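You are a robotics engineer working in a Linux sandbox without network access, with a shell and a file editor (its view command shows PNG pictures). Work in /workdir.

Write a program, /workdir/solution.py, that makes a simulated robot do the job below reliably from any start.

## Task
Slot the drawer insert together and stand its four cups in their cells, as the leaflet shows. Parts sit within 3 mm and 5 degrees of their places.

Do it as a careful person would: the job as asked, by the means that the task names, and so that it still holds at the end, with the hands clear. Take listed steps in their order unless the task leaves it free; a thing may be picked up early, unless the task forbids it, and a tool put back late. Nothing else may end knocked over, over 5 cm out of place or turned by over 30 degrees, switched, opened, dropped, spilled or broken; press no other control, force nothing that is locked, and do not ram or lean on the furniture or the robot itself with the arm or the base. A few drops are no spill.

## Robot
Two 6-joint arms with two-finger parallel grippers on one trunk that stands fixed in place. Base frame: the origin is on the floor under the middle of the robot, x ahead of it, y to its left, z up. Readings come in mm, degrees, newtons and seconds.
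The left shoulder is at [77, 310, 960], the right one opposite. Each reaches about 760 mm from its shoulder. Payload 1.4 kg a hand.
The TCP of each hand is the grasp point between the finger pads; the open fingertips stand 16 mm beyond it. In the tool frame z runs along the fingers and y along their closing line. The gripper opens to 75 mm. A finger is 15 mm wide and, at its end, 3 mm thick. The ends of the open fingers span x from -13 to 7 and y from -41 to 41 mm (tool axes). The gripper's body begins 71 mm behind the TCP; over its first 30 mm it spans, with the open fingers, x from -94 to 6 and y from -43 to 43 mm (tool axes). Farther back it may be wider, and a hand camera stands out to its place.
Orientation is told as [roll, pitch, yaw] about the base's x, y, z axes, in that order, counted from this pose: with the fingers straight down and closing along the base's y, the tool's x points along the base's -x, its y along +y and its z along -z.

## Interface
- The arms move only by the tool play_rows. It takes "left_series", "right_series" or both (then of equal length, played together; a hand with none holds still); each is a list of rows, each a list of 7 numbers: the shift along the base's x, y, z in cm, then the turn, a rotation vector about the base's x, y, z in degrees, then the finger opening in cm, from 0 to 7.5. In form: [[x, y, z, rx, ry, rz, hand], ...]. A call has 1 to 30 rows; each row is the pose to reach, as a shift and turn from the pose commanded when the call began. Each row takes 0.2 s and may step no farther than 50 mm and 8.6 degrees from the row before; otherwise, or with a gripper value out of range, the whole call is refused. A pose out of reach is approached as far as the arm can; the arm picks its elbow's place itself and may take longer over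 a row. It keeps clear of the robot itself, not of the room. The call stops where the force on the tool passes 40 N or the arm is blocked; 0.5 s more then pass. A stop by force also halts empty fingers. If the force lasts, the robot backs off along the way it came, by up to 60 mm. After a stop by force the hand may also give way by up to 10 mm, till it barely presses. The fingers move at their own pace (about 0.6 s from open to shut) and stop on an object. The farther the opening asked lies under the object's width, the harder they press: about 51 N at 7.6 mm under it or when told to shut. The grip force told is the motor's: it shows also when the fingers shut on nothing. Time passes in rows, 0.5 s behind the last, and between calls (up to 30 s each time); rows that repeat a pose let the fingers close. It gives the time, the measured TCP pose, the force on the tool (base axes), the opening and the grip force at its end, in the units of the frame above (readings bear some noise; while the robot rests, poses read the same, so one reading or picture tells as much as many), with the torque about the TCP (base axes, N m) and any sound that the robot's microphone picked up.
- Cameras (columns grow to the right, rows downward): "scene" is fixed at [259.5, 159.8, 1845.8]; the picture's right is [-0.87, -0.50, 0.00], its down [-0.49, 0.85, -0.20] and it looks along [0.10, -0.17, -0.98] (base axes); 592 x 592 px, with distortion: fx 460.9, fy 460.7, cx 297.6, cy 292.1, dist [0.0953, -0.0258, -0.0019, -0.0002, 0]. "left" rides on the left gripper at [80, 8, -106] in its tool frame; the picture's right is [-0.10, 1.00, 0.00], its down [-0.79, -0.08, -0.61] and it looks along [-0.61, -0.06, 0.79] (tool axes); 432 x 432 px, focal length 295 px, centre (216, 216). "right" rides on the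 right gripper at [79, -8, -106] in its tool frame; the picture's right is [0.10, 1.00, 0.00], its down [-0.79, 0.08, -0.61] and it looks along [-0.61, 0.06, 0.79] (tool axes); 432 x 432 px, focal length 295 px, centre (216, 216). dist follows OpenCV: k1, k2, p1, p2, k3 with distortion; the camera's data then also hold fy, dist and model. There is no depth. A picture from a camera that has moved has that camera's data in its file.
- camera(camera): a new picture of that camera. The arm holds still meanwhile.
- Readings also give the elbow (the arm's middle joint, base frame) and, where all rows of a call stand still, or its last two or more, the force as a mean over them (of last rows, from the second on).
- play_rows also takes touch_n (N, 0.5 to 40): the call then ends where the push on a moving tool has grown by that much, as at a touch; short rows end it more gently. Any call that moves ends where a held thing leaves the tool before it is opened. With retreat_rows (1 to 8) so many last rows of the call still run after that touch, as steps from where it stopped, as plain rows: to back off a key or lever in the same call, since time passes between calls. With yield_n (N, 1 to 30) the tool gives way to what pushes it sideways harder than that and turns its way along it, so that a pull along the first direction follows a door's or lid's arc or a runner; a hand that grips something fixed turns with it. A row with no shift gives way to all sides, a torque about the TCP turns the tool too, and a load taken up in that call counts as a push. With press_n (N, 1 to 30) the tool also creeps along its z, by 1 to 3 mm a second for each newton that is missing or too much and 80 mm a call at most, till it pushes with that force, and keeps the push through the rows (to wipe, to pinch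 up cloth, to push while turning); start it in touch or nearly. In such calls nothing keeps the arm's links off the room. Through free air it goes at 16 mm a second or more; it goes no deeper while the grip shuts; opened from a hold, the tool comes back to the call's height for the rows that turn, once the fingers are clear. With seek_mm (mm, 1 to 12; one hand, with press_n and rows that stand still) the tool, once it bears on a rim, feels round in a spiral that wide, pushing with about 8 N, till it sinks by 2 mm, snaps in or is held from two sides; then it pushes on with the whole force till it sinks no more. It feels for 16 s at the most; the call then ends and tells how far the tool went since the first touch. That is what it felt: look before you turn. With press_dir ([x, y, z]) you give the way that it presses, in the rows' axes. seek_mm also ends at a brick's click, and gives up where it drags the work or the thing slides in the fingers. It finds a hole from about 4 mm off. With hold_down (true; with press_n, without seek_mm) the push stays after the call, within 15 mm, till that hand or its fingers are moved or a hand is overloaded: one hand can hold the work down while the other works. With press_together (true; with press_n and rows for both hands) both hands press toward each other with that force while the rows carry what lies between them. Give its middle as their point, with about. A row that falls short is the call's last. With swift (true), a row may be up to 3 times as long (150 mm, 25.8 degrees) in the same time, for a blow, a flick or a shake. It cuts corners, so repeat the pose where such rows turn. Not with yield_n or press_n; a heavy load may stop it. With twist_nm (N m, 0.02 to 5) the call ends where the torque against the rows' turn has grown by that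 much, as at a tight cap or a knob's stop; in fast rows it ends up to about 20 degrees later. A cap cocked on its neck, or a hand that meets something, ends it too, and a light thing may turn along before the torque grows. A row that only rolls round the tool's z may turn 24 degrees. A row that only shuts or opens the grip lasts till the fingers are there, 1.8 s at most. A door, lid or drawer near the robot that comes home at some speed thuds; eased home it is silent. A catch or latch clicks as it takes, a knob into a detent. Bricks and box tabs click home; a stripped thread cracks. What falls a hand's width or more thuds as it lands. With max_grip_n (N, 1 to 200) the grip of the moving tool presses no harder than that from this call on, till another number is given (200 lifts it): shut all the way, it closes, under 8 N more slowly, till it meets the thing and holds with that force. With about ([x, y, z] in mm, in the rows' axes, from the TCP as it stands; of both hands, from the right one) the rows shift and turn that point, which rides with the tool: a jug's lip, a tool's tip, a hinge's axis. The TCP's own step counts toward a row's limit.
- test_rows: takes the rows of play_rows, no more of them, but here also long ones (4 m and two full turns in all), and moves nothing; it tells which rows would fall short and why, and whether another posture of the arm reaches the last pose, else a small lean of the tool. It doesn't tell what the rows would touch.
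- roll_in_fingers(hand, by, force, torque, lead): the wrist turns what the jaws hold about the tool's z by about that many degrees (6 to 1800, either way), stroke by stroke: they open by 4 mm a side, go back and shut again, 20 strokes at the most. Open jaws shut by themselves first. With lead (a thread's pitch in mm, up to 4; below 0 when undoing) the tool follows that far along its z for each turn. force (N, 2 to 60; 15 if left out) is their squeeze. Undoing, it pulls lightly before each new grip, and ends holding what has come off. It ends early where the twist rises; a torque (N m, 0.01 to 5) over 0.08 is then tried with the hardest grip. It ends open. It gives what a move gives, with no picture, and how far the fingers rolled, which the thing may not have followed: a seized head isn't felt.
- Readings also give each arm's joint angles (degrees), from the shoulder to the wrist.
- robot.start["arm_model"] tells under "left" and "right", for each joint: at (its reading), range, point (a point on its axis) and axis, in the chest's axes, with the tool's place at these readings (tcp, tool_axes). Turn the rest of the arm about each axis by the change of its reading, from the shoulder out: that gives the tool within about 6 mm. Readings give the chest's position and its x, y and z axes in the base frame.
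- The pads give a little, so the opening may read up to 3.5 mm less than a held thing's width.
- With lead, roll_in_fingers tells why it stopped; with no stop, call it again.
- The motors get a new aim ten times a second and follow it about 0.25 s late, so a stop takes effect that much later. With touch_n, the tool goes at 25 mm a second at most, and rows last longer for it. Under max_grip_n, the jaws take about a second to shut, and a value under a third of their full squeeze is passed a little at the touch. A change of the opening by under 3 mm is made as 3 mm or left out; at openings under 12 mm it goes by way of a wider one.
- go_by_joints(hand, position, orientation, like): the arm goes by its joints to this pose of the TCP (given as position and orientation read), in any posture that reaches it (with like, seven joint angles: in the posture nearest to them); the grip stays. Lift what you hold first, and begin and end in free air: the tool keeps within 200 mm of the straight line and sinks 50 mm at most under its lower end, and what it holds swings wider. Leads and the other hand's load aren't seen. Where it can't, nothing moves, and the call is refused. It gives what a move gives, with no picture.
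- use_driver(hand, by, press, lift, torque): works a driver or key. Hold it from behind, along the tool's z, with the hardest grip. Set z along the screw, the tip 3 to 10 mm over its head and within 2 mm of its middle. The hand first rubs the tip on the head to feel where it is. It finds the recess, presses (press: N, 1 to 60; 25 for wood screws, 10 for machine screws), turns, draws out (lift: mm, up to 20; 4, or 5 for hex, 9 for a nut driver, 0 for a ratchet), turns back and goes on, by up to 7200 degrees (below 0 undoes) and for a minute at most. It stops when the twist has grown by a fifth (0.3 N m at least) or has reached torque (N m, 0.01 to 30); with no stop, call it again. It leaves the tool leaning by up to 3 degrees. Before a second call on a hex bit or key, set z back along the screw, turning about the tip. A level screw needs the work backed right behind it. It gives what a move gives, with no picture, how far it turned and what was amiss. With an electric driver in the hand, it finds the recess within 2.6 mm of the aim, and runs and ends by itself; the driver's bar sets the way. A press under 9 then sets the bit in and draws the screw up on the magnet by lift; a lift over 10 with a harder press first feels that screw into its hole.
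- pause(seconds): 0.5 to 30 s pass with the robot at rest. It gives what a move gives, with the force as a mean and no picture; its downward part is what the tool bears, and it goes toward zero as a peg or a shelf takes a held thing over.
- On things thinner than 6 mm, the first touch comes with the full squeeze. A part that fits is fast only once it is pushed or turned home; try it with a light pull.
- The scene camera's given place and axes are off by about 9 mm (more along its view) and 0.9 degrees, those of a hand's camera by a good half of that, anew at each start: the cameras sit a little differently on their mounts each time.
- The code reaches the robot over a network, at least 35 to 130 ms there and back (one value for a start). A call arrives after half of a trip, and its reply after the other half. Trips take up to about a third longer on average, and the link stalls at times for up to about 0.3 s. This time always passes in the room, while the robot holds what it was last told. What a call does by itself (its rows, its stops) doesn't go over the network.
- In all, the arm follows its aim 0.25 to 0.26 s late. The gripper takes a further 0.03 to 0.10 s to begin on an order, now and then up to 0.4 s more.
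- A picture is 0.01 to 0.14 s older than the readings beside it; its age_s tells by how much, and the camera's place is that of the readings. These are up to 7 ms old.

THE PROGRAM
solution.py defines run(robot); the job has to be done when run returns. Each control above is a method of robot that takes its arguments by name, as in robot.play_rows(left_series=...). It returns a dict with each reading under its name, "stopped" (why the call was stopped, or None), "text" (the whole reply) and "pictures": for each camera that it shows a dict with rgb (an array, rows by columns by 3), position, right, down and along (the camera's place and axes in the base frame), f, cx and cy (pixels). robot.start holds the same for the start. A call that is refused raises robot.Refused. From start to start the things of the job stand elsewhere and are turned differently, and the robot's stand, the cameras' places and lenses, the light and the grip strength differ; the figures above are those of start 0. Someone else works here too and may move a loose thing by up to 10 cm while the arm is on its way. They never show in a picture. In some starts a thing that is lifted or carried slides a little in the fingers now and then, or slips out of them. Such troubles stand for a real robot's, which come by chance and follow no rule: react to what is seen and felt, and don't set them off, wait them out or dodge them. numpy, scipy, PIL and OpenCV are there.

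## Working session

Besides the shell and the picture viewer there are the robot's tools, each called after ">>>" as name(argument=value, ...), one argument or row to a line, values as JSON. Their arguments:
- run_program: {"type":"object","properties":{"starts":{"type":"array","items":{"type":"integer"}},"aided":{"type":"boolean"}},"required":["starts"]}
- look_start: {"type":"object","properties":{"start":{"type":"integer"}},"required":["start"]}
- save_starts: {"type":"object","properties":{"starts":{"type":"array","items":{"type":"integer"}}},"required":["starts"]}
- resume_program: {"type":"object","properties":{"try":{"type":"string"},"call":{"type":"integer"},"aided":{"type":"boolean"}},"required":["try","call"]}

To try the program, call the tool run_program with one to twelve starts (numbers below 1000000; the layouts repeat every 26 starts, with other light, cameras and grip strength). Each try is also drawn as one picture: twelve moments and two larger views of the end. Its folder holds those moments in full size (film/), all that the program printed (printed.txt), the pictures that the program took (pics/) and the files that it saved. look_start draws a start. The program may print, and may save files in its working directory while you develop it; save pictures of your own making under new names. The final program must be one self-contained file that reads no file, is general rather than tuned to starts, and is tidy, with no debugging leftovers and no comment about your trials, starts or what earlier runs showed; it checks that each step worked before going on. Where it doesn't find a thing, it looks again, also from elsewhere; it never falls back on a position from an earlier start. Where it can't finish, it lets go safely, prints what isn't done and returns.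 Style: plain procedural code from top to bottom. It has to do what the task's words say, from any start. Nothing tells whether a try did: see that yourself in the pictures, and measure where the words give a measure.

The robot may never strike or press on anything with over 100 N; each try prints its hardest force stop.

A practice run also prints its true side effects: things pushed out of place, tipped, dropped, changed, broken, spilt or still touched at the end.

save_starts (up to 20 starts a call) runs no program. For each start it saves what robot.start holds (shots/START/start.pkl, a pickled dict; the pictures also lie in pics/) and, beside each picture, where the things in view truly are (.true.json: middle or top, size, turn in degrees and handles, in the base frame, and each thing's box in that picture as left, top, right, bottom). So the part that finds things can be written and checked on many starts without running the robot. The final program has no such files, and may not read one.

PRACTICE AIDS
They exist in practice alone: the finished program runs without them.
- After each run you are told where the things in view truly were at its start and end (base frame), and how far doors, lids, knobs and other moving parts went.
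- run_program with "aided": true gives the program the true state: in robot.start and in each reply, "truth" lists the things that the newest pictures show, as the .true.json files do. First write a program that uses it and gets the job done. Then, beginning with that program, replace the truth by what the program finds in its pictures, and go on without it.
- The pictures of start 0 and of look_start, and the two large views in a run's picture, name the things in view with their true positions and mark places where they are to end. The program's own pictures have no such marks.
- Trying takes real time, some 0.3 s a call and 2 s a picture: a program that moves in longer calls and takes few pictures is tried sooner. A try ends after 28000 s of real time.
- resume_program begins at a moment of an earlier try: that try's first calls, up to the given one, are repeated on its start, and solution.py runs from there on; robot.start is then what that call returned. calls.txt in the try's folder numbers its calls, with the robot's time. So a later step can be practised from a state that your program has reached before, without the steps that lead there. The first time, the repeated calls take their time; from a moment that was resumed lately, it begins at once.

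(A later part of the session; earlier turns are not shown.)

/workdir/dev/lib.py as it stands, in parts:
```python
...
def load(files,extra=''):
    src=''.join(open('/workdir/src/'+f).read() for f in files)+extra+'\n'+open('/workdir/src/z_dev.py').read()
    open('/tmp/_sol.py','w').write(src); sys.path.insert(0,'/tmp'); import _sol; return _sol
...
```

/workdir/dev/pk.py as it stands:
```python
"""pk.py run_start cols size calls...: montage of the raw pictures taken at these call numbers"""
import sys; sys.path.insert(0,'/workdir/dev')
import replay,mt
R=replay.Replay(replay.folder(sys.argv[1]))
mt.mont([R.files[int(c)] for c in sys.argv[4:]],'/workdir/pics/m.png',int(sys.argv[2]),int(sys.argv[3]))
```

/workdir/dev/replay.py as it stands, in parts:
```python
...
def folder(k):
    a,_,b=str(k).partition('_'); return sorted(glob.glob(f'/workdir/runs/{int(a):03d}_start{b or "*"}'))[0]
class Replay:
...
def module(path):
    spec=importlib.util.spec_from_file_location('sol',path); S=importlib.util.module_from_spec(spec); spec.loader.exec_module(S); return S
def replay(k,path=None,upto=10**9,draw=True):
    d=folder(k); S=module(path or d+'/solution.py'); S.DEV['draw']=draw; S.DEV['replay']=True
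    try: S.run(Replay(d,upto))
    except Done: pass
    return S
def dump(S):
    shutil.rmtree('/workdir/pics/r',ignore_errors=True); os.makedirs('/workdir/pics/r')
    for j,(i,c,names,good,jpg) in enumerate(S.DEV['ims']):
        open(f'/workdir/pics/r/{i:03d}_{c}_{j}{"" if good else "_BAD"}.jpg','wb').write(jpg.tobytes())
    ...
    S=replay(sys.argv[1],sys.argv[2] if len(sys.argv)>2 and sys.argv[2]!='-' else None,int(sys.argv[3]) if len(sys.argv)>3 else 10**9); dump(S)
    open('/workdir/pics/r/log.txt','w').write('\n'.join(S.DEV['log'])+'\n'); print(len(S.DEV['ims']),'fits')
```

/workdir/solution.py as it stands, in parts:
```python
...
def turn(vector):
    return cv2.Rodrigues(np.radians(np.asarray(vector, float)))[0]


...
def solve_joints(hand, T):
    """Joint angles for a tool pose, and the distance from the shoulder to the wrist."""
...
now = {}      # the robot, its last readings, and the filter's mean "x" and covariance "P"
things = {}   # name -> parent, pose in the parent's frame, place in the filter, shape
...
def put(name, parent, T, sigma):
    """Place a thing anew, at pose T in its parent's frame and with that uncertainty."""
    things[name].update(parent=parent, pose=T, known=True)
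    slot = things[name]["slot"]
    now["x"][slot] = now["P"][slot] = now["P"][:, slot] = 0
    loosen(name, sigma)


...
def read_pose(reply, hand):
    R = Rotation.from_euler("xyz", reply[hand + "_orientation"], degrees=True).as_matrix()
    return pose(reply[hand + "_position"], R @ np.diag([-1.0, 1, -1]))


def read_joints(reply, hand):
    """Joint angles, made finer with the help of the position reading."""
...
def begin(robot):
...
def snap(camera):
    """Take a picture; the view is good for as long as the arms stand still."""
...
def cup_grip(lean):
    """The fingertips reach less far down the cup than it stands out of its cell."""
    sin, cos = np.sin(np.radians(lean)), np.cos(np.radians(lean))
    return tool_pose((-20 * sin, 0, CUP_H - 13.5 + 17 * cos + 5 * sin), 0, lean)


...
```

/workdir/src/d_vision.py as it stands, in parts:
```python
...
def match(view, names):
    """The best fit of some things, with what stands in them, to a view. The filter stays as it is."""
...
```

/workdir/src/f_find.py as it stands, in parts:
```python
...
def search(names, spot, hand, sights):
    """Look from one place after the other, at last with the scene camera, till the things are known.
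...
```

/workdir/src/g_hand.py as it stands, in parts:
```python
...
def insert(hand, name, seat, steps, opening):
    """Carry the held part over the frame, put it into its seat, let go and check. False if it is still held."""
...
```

View /workdir/pics/m.png

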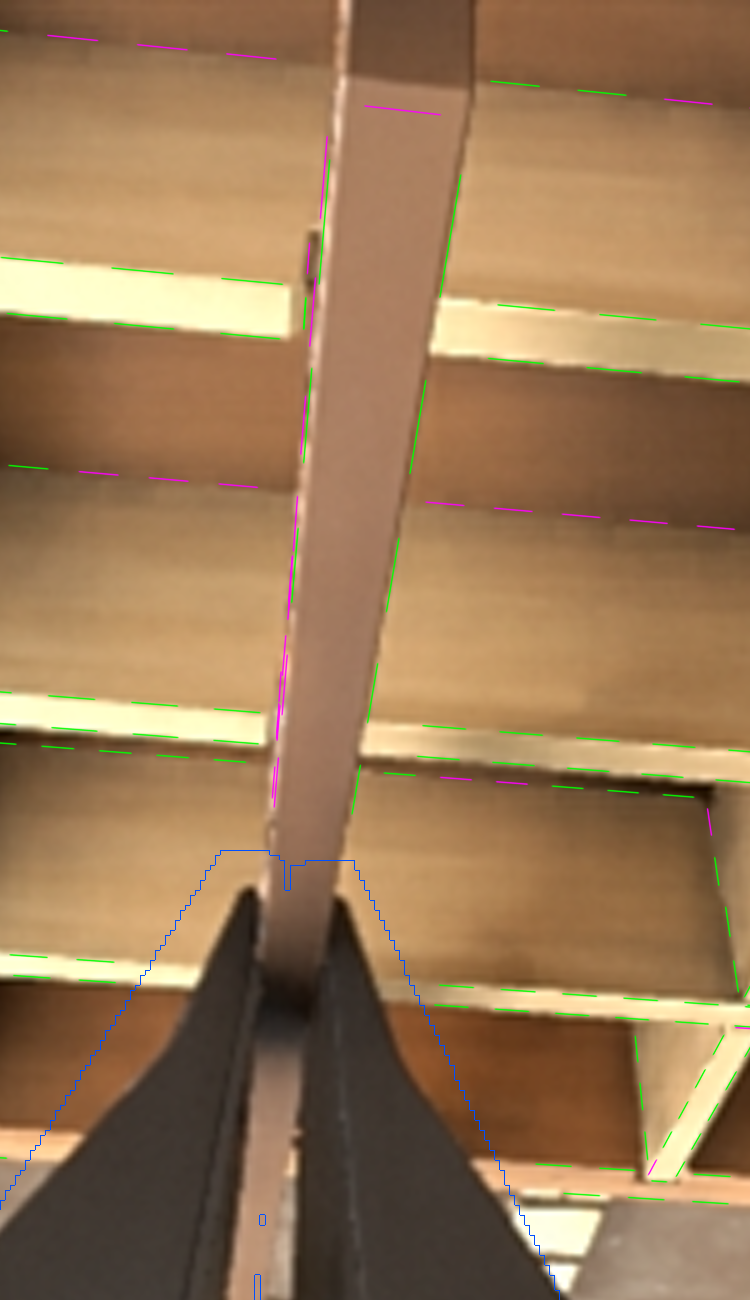

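```bash
cd /workdir; cat > dev/lg.py <<'E'
"""lg.py run_start from to [f]: log lines between two call numbers (f: with the fits)"""
import sys,re; sys.path.insert(0,'/workdir/dev')
import replay
a,b=int(sys.argv[2]),int(sys.argv[3])
for l in open(replay.folder(sys.argv[1])+'/log.txt'):
    m=re.match(r'\[(\d+) \d+s\]\s*(.*)',l)
    if m and a<=int(m[1])<=b and (len(sys.argv)>4 or not m[2].startswith(('fit','in hand','rim'))): print(m[1],re.sub(r'\s+',' ',m[2])[:150])
E
python3 dev/lg.py 13_45 425 545; echo; python3 dev/lg.py 13_59 488 602; echo; python3 dev/lg.py 13_60 395 462
```

```text
437 grip teal cup 1 [-0.78 -0.91 1.02 0.04 -0.1 0.11] gap 50.90 42.80
440 view right 75 70 332.95
448 hover [-2.25 -1.18 -1.86 0.31 0.26 0.14] True
453 hover [-0.56 2.26 0.28 0.32 0.15 0.19] True
456 step [ 0.56 1.23 2.13 0.04 -0.22 0.08] high 2.3 F [-0.1 1. 2.7]
459 step [-1.87 -1.66 -1.56 0.18 0.03 -0.13] high -1.5 F [ 6.1 -2.6 -1.9]
462 step [-0.58 -0.12 0.7 -0.89 -0.24 -0.07] high 1.2 F [-6.2 3.3 0.2]
465 step [-3.94 1.34 -0.8 -0.21 0.52 0. ] high -0.5 F [-3.6 2.9 1.9]
468 step [ 1.38 0.59 8.78 -0.06 -0.52 0.19] high 9.0 F [-3.2 1.9 5.3]
468 NOT IN
470 view right 80 70 332.95
477 hover [ 0.94 -0.15 -0.61 0.03 -0.1 -0.39] True
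482 hover [ 1.56 -0.49 1.34 -0.21 -0.49 -0.07] True
485 step [-3.87 1.12 1.22 0.06 0.18 -0.13] high 1.3 F [-1.1 -0.2 2.5]
488 step [-1.22 -1.93 -1.11 0.06 0.02 -0.2 ] high -1.1 F [ 6.2 -2.7 -2. ]
491 step [ 4.84 0.32 7.37 -1.19 -0.9 -0.06] high 8.3 F [-6.2 2. 0.5]
491 NOT IN
493 view right 75 70 332.95
501 hover [-0.84 -0.31 -0.85 0.07 -0.11 -0.17] True
504 hover [-0.65 0.44 0.45 0.08 0.04 -0.02] True
507 step [ 2.89 -0.89 6.26 -0.13 -0.71 -0. ] high 6.6 F [1.2 0.4 2.4]
510 step [-0.66 -0.52 -1.97 0.17 0.18 0.2 ] high -1.8 F [ 6. -3.7 -2.2]
513 step [ 4.74 0.14 8.07 -0.94 -1.01 0.4 ] high 9.0 F [-6.6 1.6 0.4]
513 NOT IN
514 parks right -91.14
522 ===== teal cup 1 [ 381.3 -255.24] [109.5 90.75]
522 view right 7.93 35 250
522 parks left -126.48
526 plan 1 4.6 4.6 left 0 0 45 None
526 parks right -114.94
540 grip teal cup 1 [-6.85 0.9 -4.07 -0.04 -0.43 0.31] gap 71.80 0.00
542 MISHAP the left hand missed the teal cup 1
542 ===== stand_cup
542 ===== teal cup 1 [ 381.78 -257.69] [109.5 90.75]
542 view right 7.49 35 250
542 parks left -121.01

491 SEAT teal cup 1 [ 0.26 -0.08 0.54 0.2 0.05 -0.04] True
491 ===== stand_cup
491 ===== white cup 2 [ 768.14 -146.88] [46.5 30.25]
491 view right 12.20 65 290
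493 drag 2.0 0 20 67 [-97.71 -21.26]
495 MISHAP the white cup 2 is not where it was
495 ===== stand_cup
495 view right 0 34 420
497 ===== white cup 2 [ 764.18 -147.46] [46.5 30.25]
497 view right 12.22 65 290
499 drag 2.0 0 20 67 [-97.72 -21.22]
511 grip white cup 2 [-2.85 0.56 -0.06 -0.09 -0.36 0.25] gap 51.40 15.40
514 ===== white cup 2 [ 667.3 -168.35] [46.5 30.25]
514 view right 12.23 45 330
516 plan 1 5.6 5.6 right 3 0 50 None
525 grip white cup 2 [ 0.25 -0.29 0.53 0.1 0.04 -0.07] gap 51.00 43.50
527 parks left -84.69
529 view left -90 60 332.95
537 hover [ 0.04 -1.84 -2.74 -0. 0.01 -0.13] True
542 hover [ 0.45 -0.59 0.4 -0.18 0.08 -0.13] True
545 step [ 0.91 1.35 2.6 0.37 -0.41 -0.14] high 2.9 F [0.7 0.5 2.4]
548 step [ 0.89 0.57 -1.62 0.08 -0.06 0.11] high -1.6 F [ 5.2 7.8 -1.3]
551 step [ 2.07 7.76 11.31 1.22 -1.07 0.14] high 12.3 F [ -6.4 -10.1 1.2]
551 NOT IN
553 view left -80 50 372.95
560 hover [ 2.19 -1.72 -1.39 -0.12 -1.01 -0.15] True
565 hover [-3.08 1.28 -3.03 0.08 0.15 0.44] True
570 hover [ 1.26 -1.08 0.97 -0.13 -0.1 -0.21] True
573 step [ 0.85 -0. 2.02 -0.04 0.05 -0.08] high 2.1 F [-0.5 0.4 2.8]
576 step [ 0.59 0.35 -2.27 -0.07 0.03 -0.14] high -2.2 F [ 5.6 9.4 -2.5]
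579 step [ 1.13 8.32 11.11 1.57 -0.7 0.11] high 12.1 F [ -5.9 -10.7 0.3]
579 NOT IN
581 view left -90 60 332.95
587 hover [ 1.58 -1.96 -2.08 -0.2 0.1 -0.33] True
592 hover [ 0.47 -0.48 -0.12 -0.07 -0.15 0.12] True
595 step [-1.25 -2.26 -0.76 -0.35 0.1 -0.05] high -0.6 F [ 0.1 -1.2 2.1]
598 step [-0.6 0.44 -0.61 0.07 -0. 0.01] high -0.6 F [ 5.3 7.7 -1.9]
601 step [ 2.23 10.02 11.05 1.84 -0.67 0.25] high 12.2 F [-6.5 -9.4 0. ]
601 NOT IN

403 grip teal cup 1 [ 1.21 -0.36 0.17 -0.01 0. 0.05] gap 50.90 43.40
406 view right 75 70 332.95
414 hover [ 2.83 -1.37 -0.23 -0.24 0.46 0.22] True
417 hover [ 0.93 1.12 0.18 -0.11 0.2 0.33] True
420 step [ 0.57 3.1 -1.27 0.23 -0.09 0.22] high -1.1 F [0. 0.7 2.8]
423 step [ 0.64 -1.38 1.02 -0.1 -0.2 -0.05] high 1.2 F [ 5.1 -1.8 -1.2]
426 step [-1.79 0.7 -1.31 -0.49 0.47 0.03] high -0.9 F [-5.7 3.8 1.2]
429 step [-2.03 1.99 -3.63 0.16 0.46 -0.09] high -3.4 F [-0.5 0.6 1.6]
432 step [ 2.07 1.76 8.11 0.48 -0.54 0.43] high 8.6 F [-3.3 2.9 5.8]
432 NOT IN
434 view right 80 70 332.95
442 hover [ 0.32 -0.45 -0.66 -0.14 -0.45 -0.09] True
446 hover [ 0.44 0.62 -0.88 0.12 -1. 0.03] True
449 step [ 2.44 -0.33 1.19 -0.13 -0.42 0.05] high 1.4 F [-5.1 2.2 2.3]
452 step [ 1.46 -0.14 -2.03 0.02 -0.25 -0.23] high -1.9 F [ 6.1 -3.8 -2.3]
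455 step [ 3.15 0.73 2.09 -0.56 -0.14 0.24] high 2.4 F [-5.5 3.4 1.2]
458 step [0.37 1.58 1.63 0.08 0.03 0.19] high 1.7 F [-0.9 0.6 1.8]
461 step [ 1.82 0.31 8.46 0.19 -0.35 0.28] high 8.7 F [-2. 0.6 5.1]
461 NOT IN
```

```bash
cd /workdir/dev; cat > fr.py <<'E'
"""joint-level data of recorded tries: command, reached, before"""
import sys,glob,pickle,numpy as np
sys.path.insert(0,'/workdir/dev'); import replay
S=replay.module('/workdir/solution.py')
def data(d):
    start,calls=pickle.load(open(d+'/calls.pkl','rb')); out={h:[] for h in S.HANDS}
    cmd={h:S.read_pose(start,h) for h in S.HANDS}; rep=dict(start); q={h:S.read_joints(start,h) for h in S.HANDS}
    for i,(n,kw,r) in enumerate(calls,1):
        rep={**rep,**r}
        for h in S.HANDS:
            q1=S.read_joints(rep,h)
            if n=='play_rows' and h+'_series' in kw:
                rows=np.array(kw[h+'_series']); P=[]
                for row in rows:
                    T=cmd[h].copy(); T[:3,3]+=row[:3]*10; T[:3,:3]=S.turn(row[3:6])@T[:3,:3]; P.append(T)
                c0=S.solve_joints(h,cmd[h])[0]; cmd[h]=P[-1]
                if r['stopped'] or 'out of reach' in r['text']: return out
                out[h].append(dict(i=i,c0=c0,path=np.array([S.solve_joints(h,T)[0] for T in P]),q0=q[h],q1=q1,F=np.array(rep[h+'_ft_force']),M=np.array(rep[h+'_moment']),gap=rep[h+'_finger_gap'],t=rep['time_s']))
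            q[h]=q1
    return out
if __name__=='__main__':
    D={d.split('/')[-1]:data(d) for p in sys.argv[1:] for d in sorted(glob.glob(f'/workdir/runs/{int(p):03d}_*'))}
    pickle.dump(D,open('/tmp/fr.pkl','wb'))
E
python3 fr.py 11 13
cat > /tmp/g.py <<'E'
import pickle,numpy as np
np.set_printoptions(precision=2,suppress=True,linewidth=200)
D=pickle.load(open('/tmp/fr.pkl','rb'))
for r in D['013_start59']['right']:
    if 525<=r['i']<=602: print(r['i'],len(r['path']),'q',r['q1'].round(0),'moved',r['q1']-r['q0'],'lead',r['path'][-1]-r['q1'])
E
python3 /tmp/g.py
```

```text
525 8 q [ 17.  58.  69.   6. -22.  24.] moved [-0.04  0.05  0.47 -0.51 -0.09  0.  ] lead [ 0.01  1.37  0.29 -0.43 -0.49  0.51]
526 12 q [ 17.  51.  60.  23. -22.  24.] moved [-0.01 -7.32 -9.62 17.79 -0.   -0.  ] lead [ 0.02 -1.9  -1.81  1.03 -0.49  0.51]
529 17 q [ 54.  58.  44.  42. -36.  44.] moved [ 37.12   7.12 -15.38  18.51 -14.09  20.2 ] lead [ 0.1   1.37 -1.23  0.5  -0.76  0.29]
533 9 q [ 55.  49.  75.  10. -38.  43.] moved [  0.51  -9.02  30.88 -31.9   -1.1   -0.9 ] lead [ 0.35 -1.97  0.38 -0.99 -1.04 -0.23]
534 4 q [ 55.  49.  75.  10. -38.  43.] moved [ 0.02 -0.09 -0.5  -0.   -0.39  0.1 ] lead [ 0.29 -2.15 -1.01 -1.14 -0.91 -0.49]
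535 3 q [ 55.  48.  76.   9. -38.  43.] moved [-0.03 -0.53  0.85 -0.66  0.08 -0.11] lead [ 0.32 -1.84 -0.06 -0.6  -0.98 -0.49]
538 3 q [ 55.  48.  76.  10. -38.  43.] moved [ 0.07 -0.09  0.01  0.3  -0.11 -0.  ] lead [ 0.36 -1.89 -1.64  1.05 -0.79 -0.46]
539 3 q [ 55.  48.  75.  10. -38.  43.] moved [-0.01 -0.   -0.51  0.69  0.1  -0.2 ] lead [ 0.35 -1.89 -1.46  0.53  0.36 -0.26]
540 3 q [ 55.  48.  75.  10. -38.  43.] moved [ 0.05 -0.02 -0.16 -0.24  0.02  0.11] lead [ 0.29 -1.87 -1.28 -0.97  0.34  0.48]
543 6 q [ 55.  49.  76.   7. -38.  43.] moved [ 0.09  0.91  1.51 -2.89 -0.   -0.  ] lead [ 0.2   1.46  0.08 -0.56  0.45  0.46]
546 5 q [ 55.  48.  79.   6. -38.  43.] moved [ 0.01 -1.37  2.83 -1.19  0.2  -0.  ] lead [ 0.19 -1.92  0.28 -0.64  0.28  0.46]
549 13 q [ 54.  57.  57.  28. -36.  43.] moved [ -0.5    9.45 -22.62  21.79   1.19   0.5 ] lead [-0.17  2.07 -1.53  2.    0.65  0.71]
552 7 q [ 54.  55.  52.  34. -36.  43.] moved [-0.03 -1.69 -4.67  6.02  0.09 -0.01] lead [-0.09 -1.64 -1.78  1.1   0.27  0.47]
553 6 q [ 54.  56.  47.  39. -36.  43.] moved [-0.18  0.86 -4.99  5.49  0.22 -0.19] lead [-0.34  1.65 -1.5   0.91  0.35 -0.48]
557 9 q [ 55.  48.  77.   8. -38.  42.] moved [  0.49  -8.33  29.72 -31.81  -1.89  -1.2 ] lead [ 0.37 -1.89  0.29 -1.17 -1.29 -0.39]
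558 3 q [ 55.  48.  77.   7. -39.  42.] moved [ 0.19 -0.02  0.03 -0.27 -0.61 -0.01] lead [ 0.37 -1.87  0.21 -1.11 -1.1  -0.39]
561 3 q [ 55.  48.  75.  10. -38.  43.] moved [ 0.14 -0.11 -1.62  2.29  0.31  0.5 ] lead [ 0.23 -1.76 -0.96  0.44  0.88  0.44]
562 4 q [ 55.  48.  75.  10. -38.  43.] moved [-0.27  0.45 -0.03 -0.01  0.6   0.  ] lead [-0.18  1.23  0.81 -1.45  0.69  0.44]
563 3 q [ 55.  48.  76.   9. -38.  43.] moved [-0.07 -0.26  1.01 -0.8   0.29  0.1 ] lead [-0.23 -1.94  0.15 -0.9   0.49  0.34]
566 3 q [ 54.  48.  76.   9. -38.  43.] moved [-0.35 -0.03 -0.21  0.6  -0.09  0.  ] lead [-0.1  -1.89 -1.61  0.73 -1.26  0.57]
567 3 q [ 55.  48.  75.  10. -38.  43.] moved [ 0.3  -0.05 -0.6   0.39 -0.29  0.2 ] lead [ 0.14 -1.84 -1.28  0.4  -1.07  0.44]
568 3 q [ 54.  48.  75.  10. -38.  43.] moved [-0.16  0.02 -0.01 -0.09  0.07 -0.21] lead [-0.08 -1.87  0.48 -1.26  0.58 -0.3 ]
571 6 q [ 55.  49.  76.   8. -38.  43.] moved [ 0.2   1.13  0.76 -1.67  0.29  0.09] lead [ 0.13  1.31  0.81 -1.8   0.46 -0.39]
574 5 q [ 55.  48.  79.   6. -38.  43.] moved [ 0.23 -1.21  2.84 -1.54 -0.28  0.31] lead [ 0.21 -2.31  1.1  -1.57 -0.96  0.25]
577 13 q [ 54.  57.  57.  28. -36.  44.] moved [ -0.51   9.   -21.85  21.25   1.59   0.59] lead [-0.22  2.21 -1.74  1.78  0.66  0.32]
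580 7 q [ 54.  55.  52.  34. -36.  44.] moved [-0.01 -1.62 -5.04  6.27  0.2   0.  ] lead [-0.11 -1.76 -1.32  0.71  0.37  0.32]
581 6 q [ 54.  56.  48.  39. -37.  43.] moved [-0.17  0.78 -4.01  4.51 -0.6  -0.6 ] lead [-0.29  1.61 -1.92  1.17 -0.88 -0.32]
585 9 q [ 54.  48.  75.   9. -38.  43.] moved [  0.31  -7.86  27.46 -29.14  -0.98  -0.49] lead [ 0.22 -2.15  0.83 -1.48 -1.03 -0.37]
588 3 q [ 55.  48.  76.   9. -37.  43.] moved [ 0.11 -0.41  0.43 -0.37  0.09  0.09] lead [ 0.33 -2.06  0.51 -1.19  0.55 -0.56]
589 3 q [ 55.  48.  76.  10. -37.  43.] moved [ 0.11 -0.01 -0.01  0.89  0.1  -0.1 ] lead [ 0.29 -2.04  0.52  0.1   0.45 -0.58]
590 3 q [ 55.  48.  76.   9. -38.  42.] moved [-0.01 -0.16  0.47 -1.36 -0.11 -0.41] lead [ 0.3  -1.89  0.05 -0.68 -0.99 -0.24]
593 6 q [ 55.  49.  77.   7. -38.  42.] moved [ 0.06  1.33  0.74 -1.23 -0.11  0.4 ] lead [ 0.23  1.32  0.45 -1.27 -0.87  0.35]
596 4 q [ 55.  47.  80.   6. -38.  43.] moved [ 0.2  -1.74  2.89 -1.52  0.02  0.31] lead [ 0.21 -1.85  0.36 -0.81 -0.89  0.31]
599 14 q [ 54.  57.  57.  27. -36.  43.] moved [ -0.61   9.58 -22.47  20.92   1.51   0.5 ] lead [-0.29  2.16 -1.87  2.2   0.64  0.46]
602 7 q [ 54.  55.  52.  33. -36.  43.] moved [-0.01 -1.41 -5.45  6.35  0.21  0.01] lead [-0.22 -2.15 -1.19  0.51  0.35  0.45]
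```

```bash
cd /workdir/dev; cat > /tmp/g.py <<'E'
import pickle,numpy as np,sys
np.set_printoptions(precision=2,suppress=True,linewidth=200)
D=pickle.load(open('/tmp/fr.pkl','rb'))
for k,h,a,b in (('013_start60','left',418,432),('013_start60','left',450,461),('013_start45','left',454,468),('013_start45','left',483,491)):
  print()
  for r in D[k][h]:
    if a<=r['i']<=b: print(r['i'],len(r['path']),'q',r['q1'].round(0),'moved',r['q1']-r['q0'],'lead',r['path'][-1]-r['q1'])
E
python3 /tmp/g.py; cd ..; python3 dev/lg.py 13_60 426 432 f;  python3 dev/pk.py 13_60 2 600 428 429 431 432
```

```text
418 6 q [-26.  30. 112. -12.  18. -23.] moved [-0.11  1.68  1.33 -3.08  0.2   0.5 ] lead [-0.36  1.17  0.28 -1.    0.59  0.35]
421 4 q [-25.  29. 114. -13.  17. -23.] moved [ 0.36 -1.47  1.71 -0.59 -0.48  0.  ] lead [ 0.11 -1.63  0.59 -1.13 -0.39  0.34]
424 14 q [-27.  35. 101.   4.  20. -22.] moved [ -1.4    6.01 -13.08  16.61   2.6    1.2 ] lead [-0.23  1.3  -1.16  0.99  1.15  0.84]
427 8 q [-27.  38. 101.   0.  20. -21.] moved [-0.25  3.08  0.4  -3.39  0.49  0.3 ] lead [-0.4   1.17  0.06 -0.98  0.93  0.5 ]
430 8 q [-27.  40. 101.  -3.  21. -22.] moved [-0.2   1.91  0.34 -2.94  0.79 -0.1 ] lead [-0.22  2.18  0.77 -2.09  0.14 -0.61]

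450 5 q [-25.  29. 114. -13.  17. -23.] moved [ 0.28 -1.04  2.24 -0.94 -0.28  0.4 ] lead [ 0.34 -1.74  0.31 -0.84 -0.48  0.42]
453 13 q [-27.  35. 100.   4.  20. -22.] moved [ -1.42   5.55 -13.69  17.11   2.9    1.  ] lead [-0.35  0.97 -0.81  0.85  1.16  0.68]
456 8 q [-27.  37. 101.   1.  21. -22.] moved [-0.4   2.69  0.42 -2.88  0.51  0.1 ] lead [-0.4   1.15  0.69 -1.53  0.89  0.52]
459 9 q [-27.  40. 101.  -2.  21. -22.] moved [-0.14  2.35  0.42 -3.    0.38 -0.  ] lead [-0.26  1.86  1.08 -2.59  0.49  0.53]

454 6 q [-18.  25. 119. -20.   8. -16.] moved [-0.09  1.65  1.05 -2.93 -0.1  -0.2 ] lead [-0.27  1.09  0.59 -1.34 -0.33 -0.55]
457 4 q [-18.  24. 121. -21.   8. -16.] moved [ 0.35 -0.93  1.93 -0.89 -0.12  0.1 ] lead [ 0.3  -1.57  0.55 -1.19 -0.54  0.72]
460 13 q [-19.  29. 109.  -6.  11. -15.] moved [ -1.71   4.93 -11.36  14.77   3.2    1.5 ] lead [-0.36  1.26 -1.13  1.    1.39  0.82]
463 8 q [-20.  32. 109.  -8.  12. -15.] moved [-0.4   3.14  0.05 -2.47  0.7   0.  ] lead [-0.36  1.18 -0.69 -1.38  0.68  0.68]
466 8 q [-20.  35. 110. -13.  13. -15.] moved [-0.32  2.4   0.66 -4.12  0.82  0.3 ] lead [-0.1   2.13  0.55 -1.73  0.    0.42]

483 6 q [-18.  25. 119. -19.   8. -17.] moved [-0.02  1.43  1.16 -1.97  0.03  0.11] lead [-0.08  1.05  0.18 -1.04  0.57  0.44]
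486 4 q [-18.  24. 120. -20.   8. -17.] moved [ 0.4  -0.49  1.14 -1.03 -0.1   0.2 ] lead [ 0.37 -1.51  0.59 -0.9  -0.4   0.58]
489 13 q [-19.  29. 108.  -5.  12. -15.] moved [ -1.64   4.79 -12.11  14.8    3.49   1.6 ] lead [-0.39  1.28 -1.09  1.07  1.33  0.64]
426 fit left u1.1 frame:63/89 tealcup1:14/18
426 in hand [-6.06 0.23 8.27 -0.1 1.56 0.13]
426 step [-1.79 0.7 -1.31 -0.49 0.47 0.03] high -0.9 F [-5.7 3.8 1.2]
428 fit right u0.4 frame:209/297 tealcup1:8/10
429 fit left u0.8 frame:75/103 tealcup1:11/13
429 in hand [-6.58 0.24 8.15 -0.04 1.6 0.13]
429 step [-2.03 1.99 -3.63 0.16 0.46 -0.09] high -3.4 F [-0.5 0.6 1.6]
431 fit right u0.6 frame:199/277 tealcup1:8/9
432 fit left u1.0 frame:62/92 tealcup1:11/11
432 in hand [-6.87 0.25 8.17 -0. 1.59 0.14]
432 step [ 2.07 1.76 8.11 0.48 -0.54 0.43] high 8.6 F [-3.3 2.9 5.8]
432 NOT IN
```

View /workdir/pics/m.png

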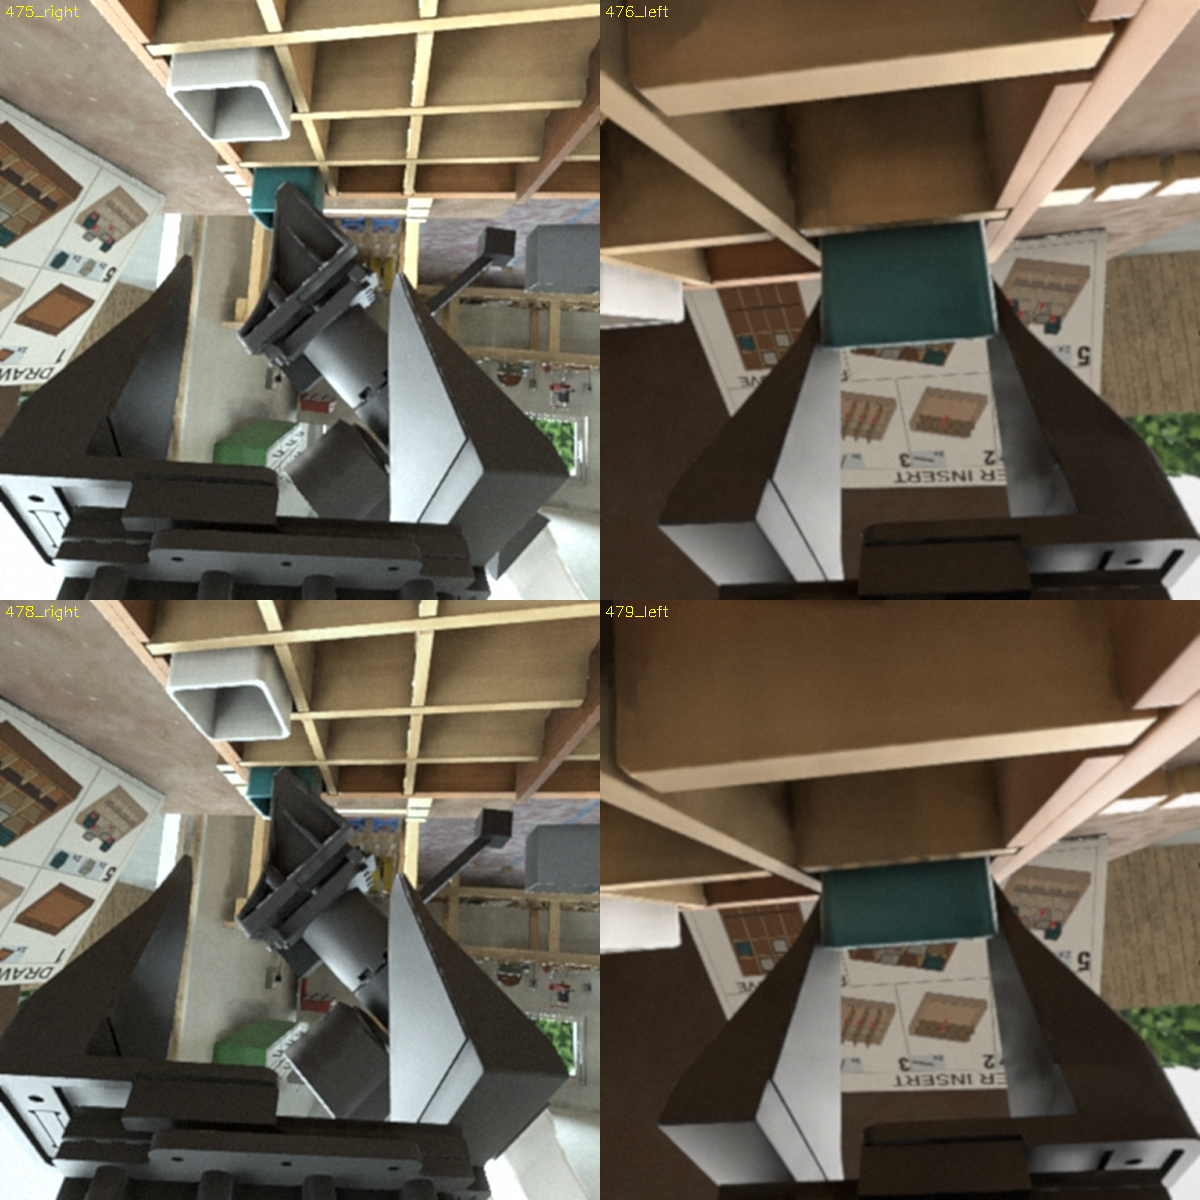

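```bash
cd /workdir; python3 dev/lg.py 13_60 385 420 f | cut -c1-100; python3 dev/lg.py 13_45 424 456 f | grep -v "hover"| cut -c1-100; python3 dev/pk.py 13_60 3 432 393 395 405
```

```text
387 ===== teal cup 1 [ 377.62 -270.06] [109.5 90.75]
387 view right 5.38 35 250
389 fit right u0.9 tealcup1:37/46
389 plan 1 4.3 4.3 left 3 0 45 None
389 parks right -130.30
392 fit left u1.2 tealcup1:21/25
394 fit left u1.3 tealcup1:29/35
403 grip teal cup 1 [ 1.21 -0.36 0.17 -0.01 0. 0.05] gap 50.90 43.40
405 fit left u2.4 tealcup1:21/26
406 view right 75 70 332.95
408 fit right u2.7 frame:240/326 tealcup1:22/27
409 fit left u2.1 frame:62/84 tealcup1:17/24
413 fit right u1.2 frame:227/313 tealcup1:20/27
414 fit left u1.4 frame:61/81 tealcup1:15/25
414 in hand [-4.91 0.03 8.29 -0.03 1.51 0.06]
414 hover [ 2.83 -1.37 -0.23 -0.24 0.46 0.22] True
416 fit right u0.6 frame:225/311 tealcup1:19/26
417 fit left u1.1 frame:58/78 tealcup1:16/25
417 in hand [-4.7 0.12 8.26 -0.04 1.53 0.12]
417 hover [ 0.93 1.12 0.18 -0.11 0.2 0.33] True
419 fit right u1.0 frame:221/305 tealcup1:19/25
420 fit left u1.6 frame:59/84 tealcup1:16/22
420 in hand [-4.45 0.17 8.29 -0.08 1.52 0.16]
420 step [ 0.57 3.1 -1.27 0.23 -0.09 0.22] high -1.1 F [0. 0.7 2.8]
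426 fit left u1.7 tealcup1:23/24
428 fit left u2.3 tealcup1:26/35
437 grip teal cup 1 [-0.78 -0.91 1.02 0.04 -0.1 0.11] gap 50.90 42.80
439 fit left u2.6 tealcup1:19/24
440 view right 75 70 332.95
442 fit right u1.4 frame:238/321 tealcup1:19/27
443 fit left u1.8 frame:61/84 tealcup1:21/24
447 fit right u1.3 frame:225/305 tealcup1:18/25
448 fit left u1.7 frame:57/83 tealcup1:19/24
448 in hand [-1.81 0.16 4.39 0.1 0.86 -0.04]
452 fit right u1.3 frame:225/309 tealcup1:18/25
453 fit left u1.7 frame:55/81 tealcup1:20/24
453 in hand [-2.08 0.19 4.44 0.16 0.91 -0.03]
455 fit right u1.2 frame:222/304 tealcup1:20/25
456 fit left u2.0 frame:54/85 tealcup1:20/24
456 in hand [-1.89 0.17 4.44 0.15 0.83 -0.06]
456 step [ 0.56 1.23 2.13 0.04 -0.22 0.08] high 2.3 F [-0.1 1. 2.7]Traceback (most recent call last):
  File "/workdir/dev/pk.py", line 5, in <module>
    mt.mont([R.files[int(c)] for c in sys.argv[4:]],'/workdir/pics/m.png',int(sys.argv[2]),int(sys.argv[3]))
             ~~~~~~~^^^^^^^^
KeyError: 393
```

```bash
cd /workdir; python3 dev/pk.py 13_60 3 432 394 405 409; cp pics/m.png pics/m1.png; python3 dev/pk.py 13_45 3 432 428 439 443; python3 -c "
import cv2,numpy as np
cv2.imwrite('pics/m.png',np.vstack([cv2.imread('pics/m1.png'),cv2.imread('pics/m.png')]))"; grep -h -B1 "hover" runs/01[13]*/log.txt | grep "in hand" | awk '{print}' | wc -l; python3 - <<'E'
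import glob,re
for d in sorted(glob.glob('/workdir/runs/013_*')):
    out=[];cur=None
    for l in open(d+'/log.txt'):
        m=re.search(r'grip (\w+ ?\w* ?\d?) ',l)
        if m: cur=m[1].replace(' cup ','').replace(' ','')
        m=re.search(r'in hand \[(.*)\]',l)
        if m and cur:
            v=[float(x) for x in m[1].split()]; out.append('%s(%.0f,%.0f,%.0f°)'%(cur,v[0],v[2],v[4])); cur=None
    print(d[-2:],' '.join(out))
E
```

```text
314
45 short1(1,-1,0°) short2(-0,-1,-0°) long1(-1,-0,0°) long2(-0,-0,0°) long3(-1,0,0°) bar(-2,0,-0°) white1(0,-1,1°) white2(-0,-1,0°) teal1(-2,4,1°) teal1(-3,4,1°) teal2(-1,1,0°)
46 short1(0,-1,0°) short2(-1,-1,-0°) long1(0,-1,-0°) long2(-1,0,-0°) long3(-0,0,0°) bar(-1,-1,-0°) teal2(-2,3,1°) teal1(-1,2,-0°) white2(1,-1,1°)
48 short1(0,-3,2°) short2(1,-1,0°) long1(1,-1,0°) long2(1,-0,0°) long3(1,-0,0°) bar(-0,-0,-0°) teal1(-6,5,2°) white1(0,0,-0°) white2(-1,-3,0°) teal2(-5,2,1°)
59 short1(-1,-1,0°) short2(0,-1,0°) long1(-1,-0,-0°) long2(-1,-0,0°) long3(1,0,0°) bar(-0,2,0°) white1(0,1,0°) teal2(-3,4,1°) teal1(-2,3,-0°) white2(2,0,-0°) white2(-1,0,-0°)
60 short1(1,-1,0°) short2(2,-0,0°) long1(1,-1,-0°) long2(1,-1,0°) long3(1,-1,0°) bar(-0,-0,0°) white1(-0,-1,1°) teal1(-5,8,2°) teal1(-2,3,1°) white2(1,1,0°) teal2(-1,3,1°)
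62 short1(1,-0,0°) short2(1,1,-0°) long1(0,-1,0°) long2(-0,-1,0°) long3(-1,1,0°) bar(-1,1,-0°) white2(0,-1,0°) teal1(-4,2,1°) white1(0,-0,0°) teal2(-1,-0,0°)
63 short1(-3,-3,2°) short2(-1,-1,-0°) long1(-2,-0,0°) long2(-2,-1,0°) long3(-0,-1,0°) bar(-19,-25,34°)
66 short1(1,-0,0°) short2(1,1,0°) long1(-0,-1,0°) long2(-0,1,0°) long3(-1,-0,0°) bar(-1,2,0°) white1(-0,-0,0°) teal1(-4,2,1°) teal2(-2,5,-0°) white2(0,1,0°)
```

View /workdir/pics/m.png

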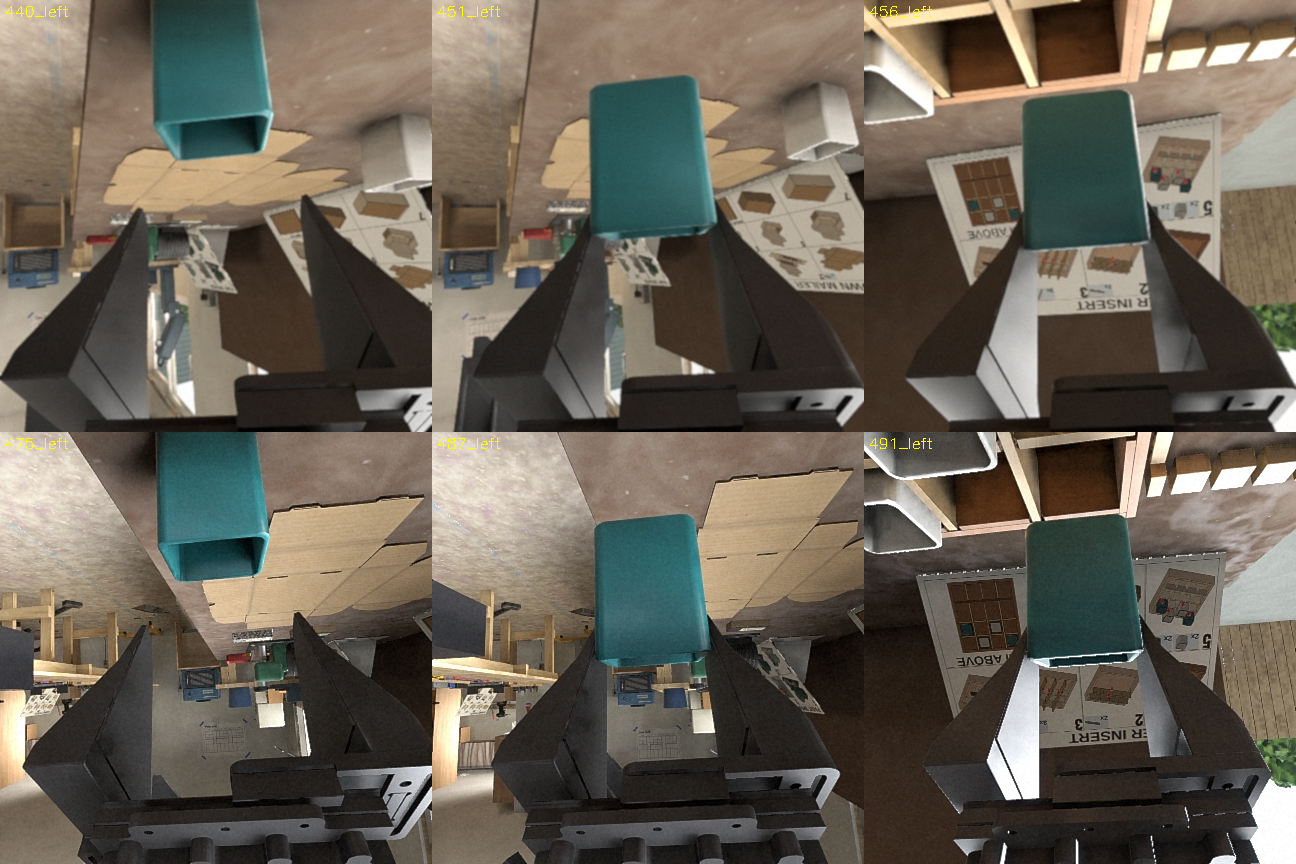

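```bash
cd /workdir/dev; cat > creep.py <<'E'
import sys,re; sys.path.insert(0,'/workdir/dev')
import replay,numpy as np
S=replay.module('/workdir/solution.py')
for k in sys.argv[1:]:
    d=replay.folder(k); R=replay.Replay(d); L=open(d+'/log.txt').read().split('\n')
    S.begin(R); S.things['table']['known']=False; plan=None
    for l in L:
        m=re.search(r'plan \S+ \S+ \S+ (\w+) \d \d (\d+)',l)
        if m: hand,lean=m[1],int(m[2]); plan=True
        m=re.match(r'\[(\d+) (\d+)s\]\s+grip (\w+ cup \d)',l)
        if m and plan:
            plan=None; name=m[3]; out=[]; t0=int(m[2])
            S.now['P'][:]=0; S.put(name,hand,np.linalg.inv(S.cup_grip(lean)),[3,2,3,1,2,1])
            for i in range(int(m[1])+1,len(R.calls)):
                n,kw,rep=R.calls[i-1]
                if n=='play_rows' and kw.get(hand+'_series',[[0]*7])[0][6]>1: break
                if kw.get('camera')==hand:
                    R.i=i-1; v=S.snap(hand); v['mask']=v['mask']; f=S.match(v,[name])
                    if f:
                        x=(S.now['x']+f['basis']@f['u'])[S.things[name]['slot']]
                        out.append('%ds(%.1f,%.1f,%.0f°|%.0f)'%(rep['time_s']-t0,x[0],x[2],x[4],f['count']))
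                    if len(out)>=4: break
            S.things[name]['known']=False
            print(k,name,hand,lean,' '.join(out))
E
python3 creep.py 13_60 13_48 13_62 13_66 13_45
```

```text
Traceback (most recent call last):
  File "/workdir/dev/creep.py", line 21, in <module>
    out.append('%ds(%.1f,%.1f,%.0f°|%.0f)'%(rep['time_s']-t0,x[0],x[2],x[4],f['count']))
                                            ~~~^^^^^^^^^^
KeyError: 'time_s'
```

```bash
cd /workdir/dev; sed -i "s/rep\['time_s'\]-t0/tt-t0/; s/                n,kw,rep=R.calls\[i-1\]/                n,kw,rep=R.calls[i-1]; tt=rep.get('time_s',tt)/; s/t0=int(m\[2\])/t0=tt=int(m[2])/; s/R.i=i-1; v=S.snap(hand);/R.i=i-1; S.take_readings([c[2] for c in R.calls[:i] if c[0]=='play_rows'][-1]); S.now['P'][:]=0; S.loosen(name,[3,2,3,1,2,1]); v=S.snap(hand);/" creep.py; python3 creep.py 13_60 13_48 13_62 13_66 13_45
```

```text
13_60 white cup 1 right 30 2s(8.0,-0.6,-0°|27) 14s(8.0,-0.5,-0°|26) 20s(7.8,-0.4,-0°|27) 24s(7.8,-0.4,-0°|26)
13_60 teal cup 1 right 20 3s(7.2,-7.0,1°|26)
13_60 teal cup 1 left 45 3s(-0.6,8.5,3°|21) 12s(1.4,7.7,0°|12) 20s(1.9,1.3,-0°|8) 22s(2.0,-1.7,0°|9)
13_60 teal cup 1 left 45 2s(1.5,0.5,-0°|10) 12s(1.2,9.0,-1°|18) 18s(0.4,11.2,0°|19) 24s(0.5,11.1,0°|19)
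13_60 white cup 2 right 30 2s(5.6,-0.4,0°|27) 17s(5.9,-0.1,0°|26) 24s(5.5,-0.0,0°|25) 29s(5.5,-0.0,0°|26)
13_60 teal cup 2 right 40 3s(7.1,3.6,0°|27) 10s(7.4,2.7,2°|24) 16s(8.6,2.5,2°|25) 22s(6.1,3.0,2°|23)
13_48 teal cup 1 right 40 3s(-0.3,-0.7,1°|26) 18s(-2.3,2.4,2°|25) 25s(-3.6,2.7,3°|24) 30s(-3.6,2.7,3°|24)
13_48 white cup 1 right 25 3s(-1.3,-5.4,0°|24) 10s(-0.9,-7.4,2°|26) 16s(-2.4,-5.0,0°|26) 21s(-2.4,-5.0,1°|26)
13_48 white cup 2 right 20 3s(0.8,-8.2,-0°|24) 17s(-0.9,-7.3,0°|26) 23s(-1.1,-7.2,0°|27) 28s(-1.0,-7.3,0°|27)
13_48 teal cup 2 right 40 3s(-3.4,-0.3,-0°|27) 10s(-2.3,-1.5,1°|25) 17s(-4.1,-1.1,1°|25) 20s(-2.2,-1.5,1°|26)
13_62 white cup 2 right 35 2s(-2.2,5.7,-1°|22) 15s(-2.8,4.6,1°|25) 21s(-2.9,4.7,1°|23) 26s(-2.9,4.8,1°|23)
13_62 teal cup 1 right 20 3s(-1.6,6.2,1°|25)
13_62 teal cup 1 left 45 3s(-4.3,4.5,0°|14) 13s(-4.3,4.6,0°|29) 19s(-5.1,4.7,0°|27) 22s(-5.1,4.7,0°|27)
13_62 white cup 1 right 30 3s(-2.5,7.7,-0°|21) 16s(-1.3,6.1,1°|25) 23s(-1.6,6.3,1°|22) 27s(-1.7,6.3,1°|22)
13_62 teal cup 2 right 60 2s(-3.1,3.4,-1°|11)
13_62 teal cup 2 right 20 2s(0.3,5.6,1°|25) 9s(-0.5,5.9,1°|24) 15s(-0.7,6.1,1°|22) 21s(-0.6,6.1,1°|23)
13_66 white cup 1 right 30 3s(-1.3,-3.7,3°|16) 15s(-0.1,-4.2,3°|16) 22s(-0.9,-0.8,-0°|14) 25s(-0.2,-4.1,3°|17)
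13_66 teal cup 1 right 20 2s(0.4,-1.7,2°|15)
13_66 teal cup 1 left 45 3s(-4.2,1.4,-1°|24) 12s(-8.3,2.6,1°|24) 18s(-8.2,2.6,1°|25) 22s(-8.2,2.6,1°|26)
13_66 teal cup 2 right 25 2s(1.5,1.0,2°|15) 10s(-0.7,0.9,3°|19) 15s(1.9,-0.2,3°|16) 20s(3.7,-1.0,2°|16)
13_66 white cup 2 right 60 3s(2.1,-3.9,-0°|9)
13_66 white cup 2 right 30 3s(-0.1,-3.4,3°|16) 16s(0.5,-3.6,3°|16) 23s(-1.5,-2.8,3°|18) 27s(-0.1,-3.4,3°|17)
13_45 white cup 1 right 40 3s(8.5,-2.7,-0°|24) 16s(5.2,-1.9,-0°|22) 23s(9.1,-3.7,1°|23) 25s(8.5,-2.6,-0°|26)
13_45 white cup 2 right 40 2s(7.0,-4.3,-0°|28) 16s(7.0,-4.3,-0°|27) 23s(6.8,-4.3,-0°|26) 26s(7.4,-5.4,1°|27)
13_45 teal cup 1 right 30 2s(8.1,1.3,-1°|26)
13_45 teal cup 1 left 45 3s(7.4,8.0,0°|20) 13s(5.4,5.3,4°|23) 19s(6.2,8.2,1°|21) 24s(6.1,8.2,1°|22)
13_45 teal cup 1 left 45 
13_45 teal cup 1 left 45 3s(5.4,0.9,0°|22) 12s(5.1,1.0,1°|24) 19s(4.2,1.1,1°|21) 24s(4.2,1.1,1°|21)
13_45 teal cup 2 right 55 3s(8.9,-1.7,-1°|27)
13_45 teal cup 2 right 20 3s(6.9,-8.8,1°|28) 11s(4.8,-6.0,0°|27) 18s(4.7,-5.9,0°|29) 21s(4.7,-5.8,0°|28)
```

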